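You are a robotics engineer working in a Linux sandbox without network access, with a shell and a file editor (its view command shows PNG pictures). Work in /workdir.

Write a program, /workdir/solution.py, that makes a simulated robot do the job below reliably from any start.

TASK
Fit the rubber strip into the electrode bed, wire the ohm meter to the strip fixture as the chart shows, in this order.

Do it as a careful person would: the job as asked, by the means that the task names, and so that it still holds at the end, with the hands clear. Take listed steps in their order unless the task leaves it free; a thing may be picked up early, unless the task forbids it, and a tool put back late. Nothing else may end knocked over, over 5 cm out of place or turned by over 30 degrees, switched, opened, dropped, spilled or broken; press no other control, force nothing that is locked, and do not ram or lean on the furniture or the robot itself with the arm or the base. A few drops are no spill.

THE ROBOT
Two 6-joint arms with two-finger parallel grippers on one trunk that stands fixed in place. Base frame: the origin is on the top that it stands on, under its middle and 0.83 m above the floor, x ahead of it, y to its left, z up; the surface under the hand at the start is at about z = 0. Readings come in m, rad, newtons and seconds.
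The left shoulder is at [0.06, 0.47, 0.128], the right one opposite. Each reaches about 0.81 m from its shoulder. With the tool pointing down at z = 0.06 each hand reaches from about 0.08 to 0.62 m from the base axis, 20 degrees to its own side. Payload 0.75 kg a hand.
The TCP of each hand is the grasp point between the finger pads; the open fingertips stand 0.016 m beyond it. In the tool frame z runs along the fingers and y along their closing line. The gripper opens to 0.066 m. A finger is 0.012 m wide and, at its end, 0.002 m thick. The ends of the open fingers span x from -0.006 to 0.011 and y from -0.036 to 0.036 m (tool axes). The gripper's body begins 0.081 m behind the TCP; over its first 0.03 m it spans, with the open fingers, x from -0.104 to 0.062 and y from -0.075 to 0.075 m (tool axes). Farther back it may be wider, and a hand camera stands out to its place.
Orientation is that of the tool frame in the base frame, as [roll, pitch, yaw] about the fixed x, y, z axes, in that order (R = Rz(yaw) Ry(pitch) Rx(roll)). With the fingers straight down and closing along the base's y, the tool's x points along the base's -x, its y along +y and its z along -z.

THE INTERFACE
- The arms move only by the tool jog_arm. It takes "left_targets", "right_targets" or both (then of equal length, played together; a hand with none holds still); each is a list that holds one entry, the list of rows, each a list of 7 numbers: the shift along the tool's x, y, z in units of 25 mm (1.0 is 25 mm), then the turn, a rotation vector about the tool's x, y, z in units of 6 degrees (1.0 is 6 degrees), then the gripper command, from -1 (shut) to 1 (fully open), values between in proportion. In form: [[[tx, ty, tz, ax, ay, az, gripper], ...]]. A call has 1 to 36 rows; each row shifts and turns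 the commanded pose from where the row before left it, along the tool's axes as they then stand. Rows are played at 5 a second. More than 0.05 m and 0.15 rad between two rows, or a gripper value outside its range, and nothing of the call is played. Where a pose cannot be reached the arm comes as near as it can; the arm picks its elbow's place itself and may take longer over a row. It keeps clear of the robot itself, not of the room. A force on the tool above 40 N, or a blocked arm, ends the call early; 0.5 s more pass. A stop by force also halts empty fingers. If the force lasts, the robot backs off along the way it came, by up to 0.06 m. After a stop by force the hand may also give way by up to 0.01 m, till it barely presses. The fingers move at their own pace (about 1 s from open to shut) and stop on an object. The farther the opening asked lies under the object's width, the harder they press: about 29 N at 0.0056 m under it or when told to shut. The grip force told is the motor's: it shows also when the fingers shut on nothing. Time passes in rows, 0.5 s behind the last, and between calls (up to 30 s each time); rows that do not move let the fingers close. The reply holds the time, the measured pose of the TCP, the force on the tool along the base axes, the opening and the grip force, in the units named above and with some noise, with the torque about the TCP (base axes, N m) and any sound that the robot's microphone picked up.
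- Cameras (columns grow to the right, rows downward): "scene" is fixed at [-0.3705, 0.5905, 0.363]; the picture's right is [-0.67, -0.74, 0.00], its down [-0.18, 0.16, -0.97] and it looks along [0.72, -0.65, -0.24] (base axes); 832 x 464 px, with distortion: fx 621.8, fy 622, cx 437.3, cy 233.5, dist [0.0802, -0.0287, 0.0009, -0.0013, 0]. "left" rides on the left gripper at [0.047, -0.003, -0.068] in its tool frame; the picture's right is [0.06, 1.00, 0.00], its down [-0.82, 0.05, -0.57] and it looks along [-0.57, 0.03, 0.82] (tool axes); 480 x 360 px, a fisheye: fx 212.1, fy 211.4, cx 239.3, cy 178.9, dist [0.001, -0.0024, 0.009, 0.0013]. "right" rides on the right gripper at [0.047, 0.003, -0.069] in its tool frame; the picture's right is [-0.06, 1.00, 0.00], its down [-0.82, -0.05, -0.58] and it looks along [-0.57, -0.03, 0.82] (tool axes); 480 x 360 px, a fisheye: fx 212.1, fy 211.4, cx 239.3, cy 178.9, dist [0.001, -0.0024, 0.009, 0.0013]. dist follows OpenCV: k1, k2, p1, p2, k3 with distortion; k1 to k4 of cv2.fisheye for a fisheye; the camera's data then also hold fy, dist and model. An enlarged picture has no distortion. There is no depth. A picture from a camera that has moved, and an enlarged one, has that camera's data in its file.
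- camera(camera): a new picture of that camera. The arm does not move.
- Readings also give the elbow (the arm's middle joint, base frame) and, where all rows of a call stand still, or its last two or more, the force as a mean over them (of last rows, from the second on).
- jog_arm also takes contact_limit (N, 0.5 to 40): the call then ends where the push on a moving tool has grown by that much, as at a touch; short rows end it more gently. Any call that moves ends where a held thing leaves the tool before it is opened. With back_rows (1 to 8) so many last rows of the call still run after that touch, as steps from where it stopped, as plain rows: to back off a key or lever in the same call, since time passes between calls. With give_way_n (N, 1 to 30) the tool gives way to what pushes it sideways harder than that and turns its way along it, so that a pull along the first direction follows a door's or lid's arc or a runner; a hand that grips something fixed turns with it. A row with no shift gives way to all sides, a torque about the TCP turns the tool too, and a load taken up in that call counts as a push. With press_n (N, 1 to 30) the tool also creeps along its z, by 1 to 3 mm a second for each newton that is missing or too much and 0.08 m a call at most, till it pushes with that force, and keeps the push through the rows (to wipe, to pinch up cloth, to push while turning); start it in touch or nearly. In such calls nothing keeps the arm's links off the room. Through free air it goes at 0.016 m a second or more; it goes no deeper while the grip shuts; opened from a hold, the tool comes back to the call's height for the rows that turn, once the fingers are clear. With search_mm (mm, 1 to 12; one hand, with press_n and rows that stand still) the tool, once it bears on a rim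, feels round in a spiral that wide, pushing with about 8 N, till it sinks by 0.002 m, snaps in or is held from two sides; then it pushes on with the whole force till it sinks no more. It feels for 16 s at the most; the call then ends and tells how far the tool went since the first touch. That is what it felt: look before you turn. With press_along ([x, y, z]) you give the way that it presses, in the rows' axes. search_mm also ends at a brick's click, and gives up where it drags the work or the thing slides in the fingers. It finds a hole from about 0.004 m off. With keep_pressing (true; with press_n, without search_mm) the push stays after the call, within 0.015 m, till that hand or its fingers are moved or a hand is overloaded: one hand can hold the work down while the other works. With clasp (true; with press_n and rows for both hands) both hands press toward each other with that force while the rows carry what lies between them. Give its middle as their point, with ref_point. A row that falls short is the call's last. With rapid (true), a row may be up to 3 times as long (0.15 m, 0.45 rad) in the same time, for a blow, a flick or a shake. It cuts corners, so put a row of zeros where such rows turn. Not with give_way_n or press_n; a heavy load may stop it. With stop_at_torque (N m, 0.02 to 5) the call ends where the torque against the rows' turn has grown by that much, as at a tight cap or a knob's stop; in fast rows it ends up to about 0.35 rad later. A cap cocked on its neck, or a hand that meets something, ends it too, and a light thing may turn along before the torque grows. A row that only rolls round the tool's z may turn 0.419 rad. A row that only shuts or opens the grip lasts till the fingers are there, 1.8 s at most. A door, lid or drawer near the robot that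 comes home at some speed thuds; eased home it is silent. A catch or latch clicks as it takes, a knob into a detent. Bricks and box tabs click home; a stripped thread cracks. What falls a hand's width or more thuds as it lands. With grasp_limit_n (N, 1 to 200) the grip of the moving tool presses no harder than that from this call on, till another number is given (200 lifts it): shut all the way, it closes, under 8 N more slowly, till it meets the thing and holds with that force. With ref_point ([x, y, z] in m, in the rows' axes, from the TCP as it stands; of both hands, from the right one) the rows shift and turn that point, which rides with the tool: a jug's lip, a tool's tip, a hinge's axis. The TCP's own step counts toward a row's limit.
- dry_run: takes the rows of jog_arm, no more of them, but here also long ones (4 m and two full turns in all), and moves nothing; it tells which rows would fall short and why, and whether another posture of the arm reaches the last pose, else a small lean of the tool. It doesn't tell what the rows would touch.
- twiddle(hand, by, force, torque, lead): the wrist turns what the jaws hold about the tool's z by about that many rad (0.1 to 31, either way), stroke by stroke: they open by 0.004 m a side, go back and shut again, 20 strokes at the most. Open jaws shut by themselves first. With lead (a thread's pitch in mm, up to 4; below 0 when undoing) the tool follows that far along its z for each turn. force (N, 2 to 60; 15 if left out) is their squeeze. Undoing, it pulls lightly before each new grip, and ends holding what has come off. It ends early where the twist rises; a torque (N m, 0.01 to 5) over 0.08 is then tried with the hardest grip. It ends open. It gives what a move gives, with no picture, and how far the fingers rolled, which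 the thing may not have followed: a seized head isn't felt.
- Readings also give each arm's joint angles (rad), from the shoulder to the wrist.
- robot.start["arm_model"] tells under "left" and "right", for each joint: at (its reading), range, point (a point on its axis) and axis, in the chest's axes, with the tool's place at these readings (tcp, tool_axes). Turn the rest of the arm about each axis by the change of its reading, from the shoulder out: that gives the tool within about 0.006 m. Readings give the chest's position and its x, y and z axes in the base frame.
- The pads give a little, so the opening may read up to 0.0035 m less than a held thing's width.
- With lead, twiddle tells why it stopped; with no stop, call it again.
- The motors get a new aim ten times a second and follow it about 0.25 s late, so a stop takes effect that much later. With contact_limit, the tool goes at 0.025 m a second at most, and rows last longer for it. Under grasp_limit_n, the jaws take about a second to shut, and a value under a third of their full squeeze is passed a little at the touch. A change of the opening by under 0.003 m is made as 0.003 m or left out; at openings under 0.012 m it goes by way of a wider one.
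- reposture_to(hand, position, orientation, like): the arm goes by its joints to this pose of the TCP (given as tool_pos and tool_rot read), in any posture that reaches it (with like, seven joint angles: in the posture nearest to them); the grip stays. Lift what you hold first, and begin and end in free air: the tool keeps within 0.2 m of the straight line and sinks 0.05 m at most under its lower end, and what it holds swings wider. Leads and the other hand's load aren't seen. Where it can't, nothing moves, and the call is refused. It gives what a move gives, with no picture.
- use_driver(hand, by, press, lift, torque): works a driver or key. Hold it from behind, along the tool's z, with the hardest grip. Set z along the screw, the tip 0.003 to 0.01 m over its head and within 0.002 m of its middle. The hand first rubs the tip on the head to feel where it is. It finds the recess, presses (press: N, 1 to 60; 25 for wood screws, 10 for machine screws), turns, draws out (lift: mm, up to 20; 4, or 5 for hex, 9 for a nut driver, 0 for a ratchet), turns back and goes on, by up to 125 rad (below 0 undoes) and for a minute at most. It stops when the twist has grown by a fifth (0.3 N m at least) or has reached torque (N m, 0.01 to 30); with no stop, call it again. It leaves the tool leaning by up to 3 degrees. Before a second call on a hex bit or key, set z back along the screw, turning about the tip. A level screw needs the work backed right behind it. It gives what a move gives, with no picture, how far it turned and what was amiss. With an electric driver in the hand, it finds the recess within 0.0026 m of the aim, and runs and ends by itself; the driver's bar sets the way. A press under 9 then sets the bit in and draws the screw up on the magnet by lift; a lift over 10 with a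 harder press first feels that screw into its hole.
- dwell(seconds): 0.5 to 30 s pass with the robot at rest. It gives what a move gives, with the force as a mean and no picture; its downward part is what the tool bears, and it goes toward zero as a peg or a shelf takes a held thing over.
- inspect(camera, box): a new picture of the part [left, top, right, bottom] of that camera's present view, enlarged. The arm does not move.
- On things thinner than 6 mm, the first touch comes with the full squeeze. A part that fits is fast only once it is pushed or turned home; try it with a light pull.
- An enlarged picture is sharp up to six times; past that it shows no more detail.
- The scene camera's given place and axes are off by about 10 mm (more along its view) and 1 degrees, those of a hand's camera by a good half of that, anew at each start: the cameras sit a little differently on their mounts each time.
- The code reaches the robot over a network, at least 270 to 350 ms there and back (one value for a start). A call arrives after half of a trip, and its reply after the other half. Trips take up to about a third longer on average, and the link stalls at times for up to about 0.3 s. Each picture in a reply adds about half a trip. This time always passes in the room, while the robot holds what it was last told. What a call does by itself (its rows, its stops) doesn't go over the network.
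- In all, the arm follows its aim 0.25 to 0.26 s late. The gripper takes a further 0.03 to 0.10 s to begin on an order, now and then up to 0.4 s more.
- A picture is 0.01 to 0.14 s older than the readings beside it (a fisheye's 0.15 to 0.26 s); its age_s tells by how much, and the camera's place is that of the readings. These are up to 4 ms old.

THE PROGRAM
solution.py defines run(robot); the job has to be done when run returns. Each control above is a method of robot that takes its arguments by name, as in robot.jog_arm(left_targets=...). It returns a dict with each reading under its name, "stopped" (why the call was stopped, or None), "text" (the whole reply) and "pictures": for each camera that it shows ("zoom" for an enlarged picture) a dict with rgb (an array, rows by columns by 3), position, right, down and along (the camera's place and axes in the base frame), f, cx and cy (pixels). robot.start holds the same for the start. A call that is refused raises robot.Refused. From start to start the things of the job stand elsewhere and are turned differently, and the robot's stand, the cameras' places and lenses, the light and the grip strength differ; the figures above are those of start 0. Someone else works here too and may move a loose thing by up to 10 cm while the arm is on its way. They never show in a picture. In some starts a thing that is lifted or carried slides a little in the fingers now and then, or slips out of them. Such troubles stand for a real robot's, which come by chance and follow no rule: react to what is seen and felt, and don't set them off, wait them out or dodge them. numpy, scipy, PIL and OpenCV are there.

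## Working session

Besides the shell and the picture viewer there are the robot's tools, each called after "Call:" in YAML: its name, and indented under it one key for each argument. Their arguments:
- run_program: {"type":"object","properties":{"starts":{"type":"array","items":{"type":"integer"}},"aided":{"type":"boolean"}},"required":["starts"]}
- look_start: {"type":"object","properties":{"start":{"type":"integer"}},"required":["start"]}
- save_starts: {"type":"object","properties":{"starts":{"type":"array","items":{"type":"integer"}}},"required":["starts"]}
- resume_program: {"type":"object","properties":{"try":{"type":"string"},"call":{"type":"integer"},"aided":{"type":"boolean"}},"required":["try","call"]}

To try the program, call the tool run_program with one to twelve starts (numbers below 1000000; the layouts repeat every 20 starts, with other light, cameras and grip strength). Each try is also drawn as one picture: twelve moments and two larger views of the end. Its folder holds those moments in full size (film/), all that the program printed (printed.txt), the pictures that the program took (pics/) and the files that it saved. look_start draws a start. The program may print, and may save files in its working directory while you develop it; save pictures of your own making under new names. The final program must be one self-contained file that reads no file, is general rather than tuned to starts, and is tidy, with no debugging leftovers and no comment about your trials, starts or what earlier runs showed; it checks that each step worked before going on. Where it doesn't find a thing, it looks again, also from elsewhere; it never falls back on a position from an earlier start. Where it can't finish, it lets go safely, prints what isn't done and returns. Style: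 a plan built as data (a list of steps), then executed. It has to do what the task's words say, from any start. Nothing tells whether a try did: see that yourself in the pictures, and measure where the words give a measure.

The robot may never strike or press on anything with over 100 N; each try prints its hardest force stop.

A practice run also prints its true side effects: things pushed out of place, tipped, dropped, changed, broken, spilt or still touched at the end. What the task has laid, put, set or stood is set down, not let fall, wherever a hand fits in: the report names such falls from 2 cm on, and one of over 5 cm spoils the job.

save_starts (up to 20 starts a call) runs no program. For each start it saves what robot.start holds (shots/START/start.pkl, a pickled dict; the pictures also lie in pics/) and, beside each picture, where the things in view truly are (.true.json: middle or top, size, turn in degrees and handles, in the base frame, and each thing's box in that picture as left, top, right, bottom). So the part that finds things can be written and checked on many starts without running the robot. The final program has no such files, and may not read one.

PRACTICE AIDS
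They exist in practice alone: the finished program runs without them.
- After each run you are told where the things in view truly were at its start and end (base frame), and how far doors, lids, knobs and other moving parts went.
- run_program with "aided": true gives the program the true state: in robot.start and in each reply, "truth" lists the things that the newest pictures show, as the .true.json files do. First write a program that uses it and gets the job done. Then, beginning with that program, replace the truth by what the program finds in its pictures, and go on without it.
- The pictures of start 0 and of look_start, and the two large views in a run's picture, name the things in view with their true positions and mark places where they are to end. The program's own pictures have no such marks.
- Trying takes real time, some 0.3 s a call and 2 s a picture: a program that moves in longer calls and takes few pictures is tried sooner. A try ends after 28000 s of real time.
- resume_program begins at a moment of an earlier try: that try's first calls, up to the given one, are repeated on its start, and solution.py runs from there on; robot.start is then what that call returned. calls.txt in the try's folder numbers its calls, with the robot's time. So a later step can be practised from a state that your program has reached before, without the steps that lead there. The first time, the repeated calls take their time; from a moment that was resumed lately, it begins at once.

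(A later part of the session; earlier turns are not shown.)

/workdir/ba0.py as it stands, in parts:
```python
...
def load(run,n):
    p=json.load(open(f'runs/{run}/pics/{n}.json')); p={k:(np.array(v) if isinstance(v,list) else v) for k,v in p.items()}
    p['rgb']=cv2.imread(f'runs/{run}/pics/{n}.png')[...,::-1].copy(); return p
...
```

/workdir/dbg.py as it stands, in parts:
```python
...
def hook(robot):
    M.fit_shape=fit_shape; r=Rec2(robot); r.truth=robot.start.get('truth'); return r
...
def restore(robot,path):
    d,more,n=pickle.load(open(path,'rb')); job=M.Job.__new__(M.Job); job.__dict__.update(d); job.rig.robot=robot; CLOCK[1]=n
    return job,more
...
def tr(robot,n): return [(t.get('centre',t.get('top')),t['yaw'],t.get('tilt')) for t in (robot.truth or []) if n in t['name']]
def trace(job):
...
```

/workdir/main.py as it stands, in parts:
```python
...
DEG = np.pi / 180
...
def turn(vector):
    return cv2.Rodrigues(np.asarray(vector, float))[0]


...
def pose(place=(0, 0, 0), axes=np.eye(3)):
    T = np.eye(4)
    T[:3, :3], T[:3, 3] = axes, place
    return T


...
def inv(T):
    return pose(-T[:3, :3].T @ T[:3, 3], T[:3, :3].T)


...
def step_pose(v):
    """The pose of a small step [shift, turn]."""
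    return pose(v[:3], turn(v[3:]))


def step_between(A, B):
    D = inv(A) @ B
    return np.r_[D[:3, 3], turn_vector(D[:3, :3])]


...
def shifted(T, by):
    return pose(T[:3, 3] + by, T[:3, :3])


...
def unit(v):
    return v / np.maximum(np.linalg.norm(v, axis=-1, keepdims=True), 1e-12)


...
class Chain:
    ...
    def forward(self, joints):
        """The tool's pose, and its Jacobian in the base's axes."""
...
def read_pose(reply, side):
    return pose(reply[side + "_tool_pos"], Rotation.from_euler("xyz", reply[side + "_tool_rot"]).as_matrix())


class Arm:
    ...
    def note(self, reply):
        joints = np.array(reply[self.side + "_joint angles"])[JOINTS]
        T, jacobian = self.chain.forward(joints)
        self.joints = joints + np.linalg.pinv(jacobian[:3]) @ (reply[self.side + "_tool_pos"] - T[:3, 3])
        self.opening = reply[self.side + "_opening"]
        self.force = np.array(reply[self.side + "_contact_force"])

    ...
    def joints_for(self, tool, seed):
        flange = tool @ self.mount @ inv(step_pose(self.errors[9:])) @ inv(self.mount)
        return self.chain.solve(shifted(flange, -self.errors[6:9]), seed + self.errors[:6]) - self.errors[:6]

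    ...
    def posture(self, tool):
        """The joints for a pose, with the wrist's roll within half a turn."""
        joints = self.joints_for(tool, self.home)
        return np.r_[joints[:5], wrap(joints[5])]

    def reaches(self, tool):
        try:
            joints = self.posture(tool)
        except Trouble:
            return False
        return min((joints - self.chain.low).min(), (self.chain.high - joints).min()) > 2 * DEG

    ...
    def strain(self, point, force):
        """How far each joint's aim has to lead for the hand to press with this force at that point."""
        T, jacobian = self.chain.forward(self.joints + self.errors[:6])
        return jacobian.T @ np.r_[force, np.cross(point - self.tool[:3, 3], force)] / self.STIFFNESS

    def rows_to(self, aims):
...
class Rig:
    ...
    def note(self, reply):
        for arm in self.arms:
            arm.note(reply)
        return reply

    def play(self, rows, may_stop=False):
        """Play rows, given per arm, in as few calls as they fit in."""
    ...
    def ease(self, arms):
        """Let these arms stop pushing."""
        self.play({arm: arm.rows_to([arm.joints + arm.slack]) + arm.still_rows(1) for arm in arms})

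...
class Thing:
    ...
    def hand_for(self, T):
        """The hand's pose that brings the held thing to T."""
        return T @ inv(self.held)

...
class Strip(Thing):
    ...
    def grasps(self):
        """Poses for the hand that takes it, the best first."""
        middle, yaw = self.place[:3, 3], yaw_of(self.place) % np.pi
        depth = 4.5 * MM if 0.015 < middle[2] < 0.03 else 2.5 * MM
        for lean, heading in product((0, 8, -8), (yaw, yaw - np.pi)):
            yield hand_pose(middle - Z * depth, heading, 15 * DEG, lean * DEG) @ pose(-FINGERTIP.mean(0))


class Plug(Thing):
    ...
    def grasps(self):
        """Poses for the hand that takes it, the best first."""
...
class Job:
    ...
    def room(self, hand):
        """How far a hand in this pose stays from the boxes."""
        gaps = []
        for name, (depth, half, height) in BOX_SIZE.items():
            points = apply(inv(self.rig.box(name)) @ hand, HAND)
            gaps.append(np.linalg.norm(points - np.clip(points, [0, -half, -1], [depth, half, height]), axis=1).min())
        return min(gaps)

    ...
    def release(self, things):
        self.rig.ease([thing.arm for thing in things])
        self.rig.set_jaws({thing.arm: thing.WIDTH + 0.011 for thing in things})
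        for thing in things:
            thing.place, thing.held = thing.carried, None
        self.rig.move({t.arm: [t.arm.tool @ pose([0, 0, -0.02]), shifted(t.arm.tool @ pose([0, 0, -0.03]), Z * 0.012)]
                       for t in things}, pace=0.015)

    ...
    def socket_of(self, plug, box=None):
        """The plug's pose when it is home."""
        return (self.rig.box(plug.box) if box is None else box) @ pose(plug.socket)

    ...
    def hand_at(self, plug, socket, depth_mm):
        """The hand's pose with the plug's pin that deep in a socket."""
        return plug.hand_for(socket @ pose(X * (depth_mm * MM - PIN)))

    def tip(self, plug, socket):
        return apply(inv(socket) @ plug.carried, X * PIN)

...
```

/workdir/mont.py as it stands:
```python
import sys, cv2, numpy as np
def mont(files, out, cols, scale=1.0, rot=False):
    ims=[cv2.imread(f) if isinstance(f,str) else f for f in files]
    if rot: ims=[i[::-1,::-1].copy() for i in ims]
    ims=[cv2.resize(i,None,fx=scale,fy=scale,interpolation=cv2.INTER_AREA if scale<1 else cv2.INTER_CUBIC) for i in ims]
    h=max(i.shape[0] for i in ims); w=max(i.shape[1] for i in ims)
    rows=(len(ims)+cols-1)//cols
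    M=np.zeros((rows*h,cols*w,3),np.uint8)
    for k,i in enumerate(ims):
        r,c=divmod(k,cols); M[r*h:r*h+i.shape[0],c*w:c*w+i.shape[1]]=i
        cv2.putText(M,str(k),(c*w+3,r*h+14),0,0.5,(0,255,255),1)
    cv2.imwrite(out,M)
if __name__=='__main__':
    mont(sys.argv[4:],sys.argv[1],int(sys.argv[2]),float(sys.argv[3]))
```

Call:
resume_program:
  try: "012_start19"
  call: 75
  aided: true

```text
start 19: the program crashed; ended at 151 s after 7 calls; force stops 0; side effects: fw red lead a is still touched; fw red lead b is still touched; picture: runs/015_start19/film.png
truly, at the start (base frame, m): rubber strip middle [0.357, -0.181, 0.019], turned -105.0 degrees; electrode bed top [0.337, 0.04, 0.067], turned -90.0 degrees; blue lead middle [0.109, 0.077, 0.011]; blue plug middle [0.126, 0.315, 0.014], turned -4.0 degrees; blue plug middle [0.092, -0.162, 0.014], turned -4.0 degrees; red lead middle [0.141, 0.074, 0.011]; red plug middle [0.158, 0.313, 0.014], turned -4.0 degrees; red plug middle [0.124, -0.164, 0.014], turned -4.0 degrees; green lead middle [0.173, 0.072, 0.011]; green plug middle [0.19, 0.31, 0.014], turned -4.0 degrees; green plug middle [0.156, -0.166, 0.014], turned -4.0 degrees; black lead middle [0.205, 0.07, 0.011]; black plug middle [0.222, 0.308, 0.014], turned -4.0 degrees; black plug middle [0.188, -0.169, 0.014], turned -4.0 degrees; yellow lead middle [0.237, 0.067, 0.011]; yellow plug middle [0.254, 0.306, 0.014], turned -4.0 degrees
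truly, at the end (base frame, m): rubber strip middle [0.359, 0.035, 0.07], turned -95.0 degrees; blue lead middle [0.108, 0.077, 0.011]; blue plug middle [0.128, 0.315, 0.014], turned -5.0 degrees; blue plug middle [0.093, -0.162, 0.014], turned -4.0 degrees; red lead middle [0.181, 0.209, 0.02]; red plug middle [0.284, 0.324, 0.031], turned -90.0 degrees; red plug middle [0.315, 0.101, 0.032], turned 87.0 degrees; green lead middle [0.174, 0.072, 0.011]; green plug middle [0.192, 0.31, 0.014], turned -4.0 degrees; green plug middle [0.156, -0.167, 0.014], turned -4.0 degrees; black lead middle [0.206, 0.069, 0.011]; black plug middle [0.224, 0.308, 0.014], turned -4.0 degrees; black plug middle [0.188, -0.169, 0.014], turned -4.0 degrees; yellow lead middle [0.238, 0.067, 0.011]; yellow plug middle [0.256, 0.305, 0.014], turned -4.0 degrees; yellow plug middle [0.22, -0.172, 0.014], turned -4.0 degrees
right slack [-2.12 -6.68 -0.01  2.97 -1.3  -5.14]
6 [ 6.62  0.47 -0.82] [-3.1 12.5  4.7] 139.9 None None
10 [12.26 -0.   -0.28] [-3.  11.7  4.6] 141.6 None None
14 [13.83 -0.04 -0.13] [-10.5 -13.4  -1.9] 143.3 None None
16 [14.23  0.19 -0.2 ] [-5.   1.  -2.5] 145.1 None None
18 [14.23  0.21 -0.1 ] [1.2 4.3 0.5] 146.8 None stopped in row 5 (right hand): the arm was blocked
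20 [25.07 -0.71  0.15] [3.2 5.5 0.4] 148.6 None stopped in row 5 (right hand): the arm was blocked
22 [42.21 -2.89  0.55] [ 1.8 -1.7 -2.1] 150.6 None stopped in row 6 (right hand): the arm was blocked
Traceback (most recent call last):
  File "solution.py", line 11, in run
    base=A.joints_for(job.hand_at(p,s,depth+.5),A.joints)+A.slack
         ~~~~~~~~~~~~^^^^^^^^^^^^^^^^^^^^^^^^^^^^^^^^^^^^
  File "/workdir/main.py", line 551, in joints_for
    return self.chain.solve(shifted(flange, -self.errors[6:9]), seed + self.errors[:6]) - self.errors[:6]
           ~~~~~~~~~~~~~~~~^^^^^^^^^^^^^^^^^^^^^^^^^^^^^^^^^^^^^^^^^^^^^^^^^^^^^^^^^^^^
  File "/workdir/main.py", line 505, in solve
    raise Trouble("a pose is out of reach")
main.Trouble: a pose is out of reach
```

```bash
cd /workdir
cat > exp_stroke.py <<'E'
from dbg import *
from main import *
def long_rows(A,aims):
    rows=[]
    for j in aims:
        step=step_between(A.aim,A.chain.forward(j)[0]); A.aim=A.aim@step_pose(step)
        rows.append([*map(float,step[:3]/.025),*map(float,step[3:]/(6*DEG)),A.grip])
    return rows
def stroke(job,p,s,f,start=5,end=14,hold=1):
    A=p.arm; rig=job.rig
    J=lambda d: A.joints_for(job.hand_at(p,s,d),A.joints)
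    way=np.sign(J(end)-J(start)); strain=A.strain(s[:3,3],s[:3,0])
    rig.play({A:A.rows_to([J(start-2)+A.slack-way*A.LAG]*2+[J(start)+A.slack+way*A.LAG]*2)})
    t0=job.tip(p,s)*1000
    rows=long_rows(A,[J(end)+A.slack+way*A.LAG+strain*f]*(1+hold)+[J(end+2)+A.slack+strain*2])
    r=rig.note(rig.robot.jog_arm(**{A.side+'_targets':[rows]},rapid=True))
    if r['stopped']:
        for a in rig.arms: a.aim=read_pose(r,a.side)
    print(A.side,f,'from',t0,'to',job.tip(p,s)*1000,r.get('heard'),r['stopped'] and r['stopped'][:70],r['clock'],tr(rig.robot,'bed'))
    return r
E
cat > solution.py <<'E'
import sys; sys.path.insert(0,'/workdir')
from exp_stroke import *
def run(robot):
    robot=hook(robot); job,m=restore(robot,'/workdir/runs/012_start19/in.pkl'); trace(job); rig=job.rig; L,R=rig.arms
    for p in job.leads['red'][::-1]:
        s=m['sockets'][p]
        for f in (8,10,12,14,16,18,21):
            if stroke(job,p,s,f).get('heard'): break
        rig.ease([p.arm])
    job.release(job.leads['red'])
E
```

```text
(no output)
```

Call:
resume_program:
  try: "012_start19"
  call: 75
  aided: true

```text
start 19: the program crashed; ended at 169 s after 20 calls; force stops 0; side effects: none; picture: runs/016_start19/film.png
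truly, at the start (base frame, m): rubber strip middle [0.357, -0.181, 0.019], turned -105.0 degrees; electrode bed top [0.337, 0.04, 0.067], turned -90.0 degrees; blue lead middle [0.109, 0.077, 0.011]; blue plug middle [0.126, 0.315, 0.014], turned -4.0 degrees; blue plug middle [0.092, -0.162, 0.014], turned -4.0 degrees; red lead middle [0.141, 0.074, 0.011]; red plug middle [0.158, 0.313, 0.014], turned -4.0 degrees; red plug middle [0.124, -0.164, 0.014], turned -4.0 degrees; green lead middle [0.173, 0.072, 0.011]; green plug middle [0.19, 0.31, 0.014], turned -4.0 degrees; green plug middle [0.156, -0.166, 0.014], turned -4.0 degrees; black lead middle [0.205, 0.07, 0.011]; black plug middle [0.222, 0.308, 0.014], turned -4.0 degrees; black plug middle [0.188, -0.169, 0.014], turned -4.0 degrees; yellow lead middle [0.237, 0.067, 0.011]; yellow plug middle [0.254, 0.306, 0.014], turned -4.0 degrees
truly, at the end (base frame, m): rubber strip middle [0.338, 0.04, 0.07], turned -90.0 degrees; blue lead middle [0.108, 0.077, 0.011]; blue plug middle [0.128, 0.315, 0.014], turned -5.0 degrees; blue plug middle [0.093, -0.162, 0.014], turned -4.0 degrees; red lead middle [0.168, 0.21, 0.021]; red plug middle [0.284, 0.321, 0.032], turned -89.0 degrees; red plug middle [0.291, 0.104, 0.032], turned 90.0 degrees; green lead middle [0.174, 0.072, 0.011]; green plug middle [0.192, 0.31, 0.014], turned -4.0 degrees; green plug middle [0.156, -0.167, 0.014], turned -4.0 degrees; black lead middle [0.206, 0.069, 0.011]; black plug middle [0.224, 0.308, 0.014], turned -4.0 degrees; black plug middle [0.188, -0.169, 0.014], turned -4.0 degrees; yellow lead middle [0.238, 0.067, 0.011]; yellow plug middle [0.256, 0.305, 0.014], turned -4.0 degrees; yellow plug middle [0.22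, -0.172, 0.014], turned -4.0 degrees
right 8 from [ 3.87  0.25 -0.87] to [12.38  0.43 -0.9 ] None None 141.4 []
right 10 from [12.22  0.35 -0.86] to [12.24  0.47 -0.9 ] None None 144.5 []
right 12 from [12.   -0.07 -0.39] to [13.01 -0.08 -0.36] None None 147.7 []
right 14 from [12.88 -0.03 -0.3 ] to [12.94  0.06 -0.43] None None 150.8 []
right 16 from [11.85 -0.07 -0.49] to [18.39  0.75 -0.56] snap None 154.0 []
left 8 from [3.36 0.93 0.18] to [12.18  0.69  0.08] None None 158.3 []
left 10 from [7.32 0.95 0.51] to [13.85  0.86  0.25] None None 161.4 []
left 12 from [ 6.86 -2.24  1.45] to [10.76 -2.58  0.15] snap None 164.5 []
Traceback (most recent call last):
  File "solution.py", line 10, in run
    job.release(job.leads['red'])
    ~~~~~~~~~~~^^^^^^^^^^^^^^^^^^
  File "/workdir/dbg.py", line 60, in g
    r=f(*a,**k)
  File "/workdir/main.py", line 1070, in release
    self.rig.move({t.arm: [t.arm.tool @ pose([0, 0, -0.02]), shifted(t.arm.tool @ pose([0, 0, -0.03]), Z * 0.012)]
    ~~~~~~~~~~~~~^^^^^^^^^^^^^^^^^^^^^^^^^^^^^^^^^^^^^^^^^^^^^^^^^^^^^^^^^^^^^^^^^^^^^^^^^^^^^^^^^^^^^^^^^^^^^^^^^
  File "/workdir/main.py", line 687, in move
    paths = {arm: arm.route(poses, counts) for arm, poses in goals.items()}
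                  ~~~~~~~~~^^^^^^^^^^^^^^^
  File "/workdir/main.py", line 583, in route
    path.append(self.joints_for(pose(T[:3, 3] + share * (goal - T)[:3, 3], axes), path[-1]))
                ~~~~~~~~~~~~~~~^^^^^^^^^^^^^^^^^^^^^^^^^^^^^^^^^^^^^^^^^^^^^^^^^^^^^^^^^^^^
  File "/workdir/main.py", line 551, in joints_for
    return self.chain.solve(shifted(flange, -self.errors[6:9]), seed + self.errors[:6]) - self.errors[:6]
           ~~~~~~~~~~~~~~~~^^^^^^^^^^^^^^^^^^^^^^^^^^^^^^^^^^^^^^^^^^^^^^^^^^^^^^^^^^^^
  File "/workdir/main.py", line 505, in solve
    raise Trouble("a pose is out of reach")
main.Trouble: a pose is out of reach
```

```bash
cd /workdir
git add -A >/dev/null 2>&1 --dry-run; printf 'runs\nshots\nv\npics\nstart0\n__pycache__\n' > .gitignore; git add -A; git commit -qm wip; cat > t_reach3.py <<'E'
import pickle,json,glob
from main import *
np.set_printoptions(precision=0,suppress=True,linewidth=220)
class R: pass
for s in (19,14,0,5):
    r=R(); r.start=pickle.load(open(f'shots/{s}/start.pkl','rb')); job=Job(r); rig=job.rig
    t=json.load(open(glob.glob(f'/workdir/shots/{s}/pics/*scene.true.json')[0])); t=t if isinstance(t,list) else t['things']
    bed=np.array([x['top'] for x in t if 'bed' in x['name']][0])
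    rig.boxes['fixture']=np.array([bed[0]-.0357,bed[1],0,0]); rig.boxes['meter']=rig.boxes['fixture']+[0,.22,0,0]
    for p in (job.leads['red'][1],job.leads['yellow'][1],job.leads['blue'][1],job.leads['black'][0]):
        S=job.socket_of(p); p.place=S; p.held=inv(next(p.grasps()))@S; out=[]
        for roll in (0,8,16,24):
            hand=p.hand_for(S@pose(axes=turn(X*roll*DEG*-p.arm.sign))); away=unit((hand[:3,3]-p.arm.chain.points[0])*[1,1,0]); m=-1
            for e in np.arange(0,.15,.005):
                if p.arm.reaches(shifted(hand,away*e+Z*.04)): m=e*1000
                else: break
            out.append((roll,int(m),int(job.room(hand)*1000),int(p.arm.posture(hand)[2]/DEG)))
        print(s,p.name,out)
E
python t_reach3.py; python mont.py v/a.jpg 4 0.75 runs/012_start2/fits/0{23,24,25,26}_*.jpg runs/011_start5/sh/*left_{blue,black}.jpg
```

```text
19 red plug for A [(0, -1, 13, 23), (8, 20, 13, 47), (16, 50, 13, 61), (24, 75, 13, 72)]
19 yellow plug for B [(0, 25, 13, 49), (8, 50, 13, 62), (16, 80, 13, 73), (24, 105, 13, 82)]
19 blue plug for C [(0, 55, 13, 64), (8, 80, 13, 74), (16, 110, 13, 83), (24, 135, 13, 91)]
19 black plug for FORCE - [(0, 145, 12, 125), (8, 145, 10, 130), (16, 145, 10, 135), (24, 145, 10, 140)]
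14 red plug for A [(0, 40, 13, 58), (8, 70, 13, 69), (16, 95, 13, 79), (24, 120, 13, 87)]
14 yellow plug for B [(0, 70, 13, 71), (8, 100, 13, 80), (16, 125, 13, 88), (24, 145, 13, 96)]
14 blue plug for C [(0, 105, 13, 81), (8, 130, 13, 89), (16, 145, 13, 97), (24, 145, 13, 104)]
14 black plug for FORCE - [(0, 145, 12, 115), (8, 145, 10, 121), (16, 145, 10, 126), (24, 145, 10, 132)]
0 red plug for A [(0, 70, 13, 70), (8, 95, 13, 79), (16, 125, 13, 88), (24, 145, 13, 95)]
0 yellow plug for B [(0, 100, 13, 81), (8, 125, 13, 88), (16, 145, 13, 96), (24, 145, 13, 102)]
0 blue plug for C [(0, 130, 13, 89), (8, 145, 13, 96), (16, 145, 13, 103), (24, 145, 13, 109)]
0 black plug for FORCE - [(0, 145, 12, 98), (8, 145, 10, 105), (16, 145, 10, 111), (24, 145, 10, 116)]
5 red plug for A [(0, 145, 13, 98), (8, 145, 13, 105), (16, 145, 13, 111), (24, 145, 13, 116)]
5 yellow plug for B [(0, 145, 13, 105), (8, 145, 13, 111), (16, 145, 13, 117), (24, 145, 13, 122)]
5 blue plug for C [(0, 145, 13, 112), (8, 145, 13, 117), (16, 145, 13, 123), (24, 145, 13, 128)]
5 black plug for FORCE - [(0, 70, 12, 70), (8, 95, 10, 79), (16, 125, 10, 87), (24, 145, 10, 95)]bash: git: command not found
bash: git: command not found
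```

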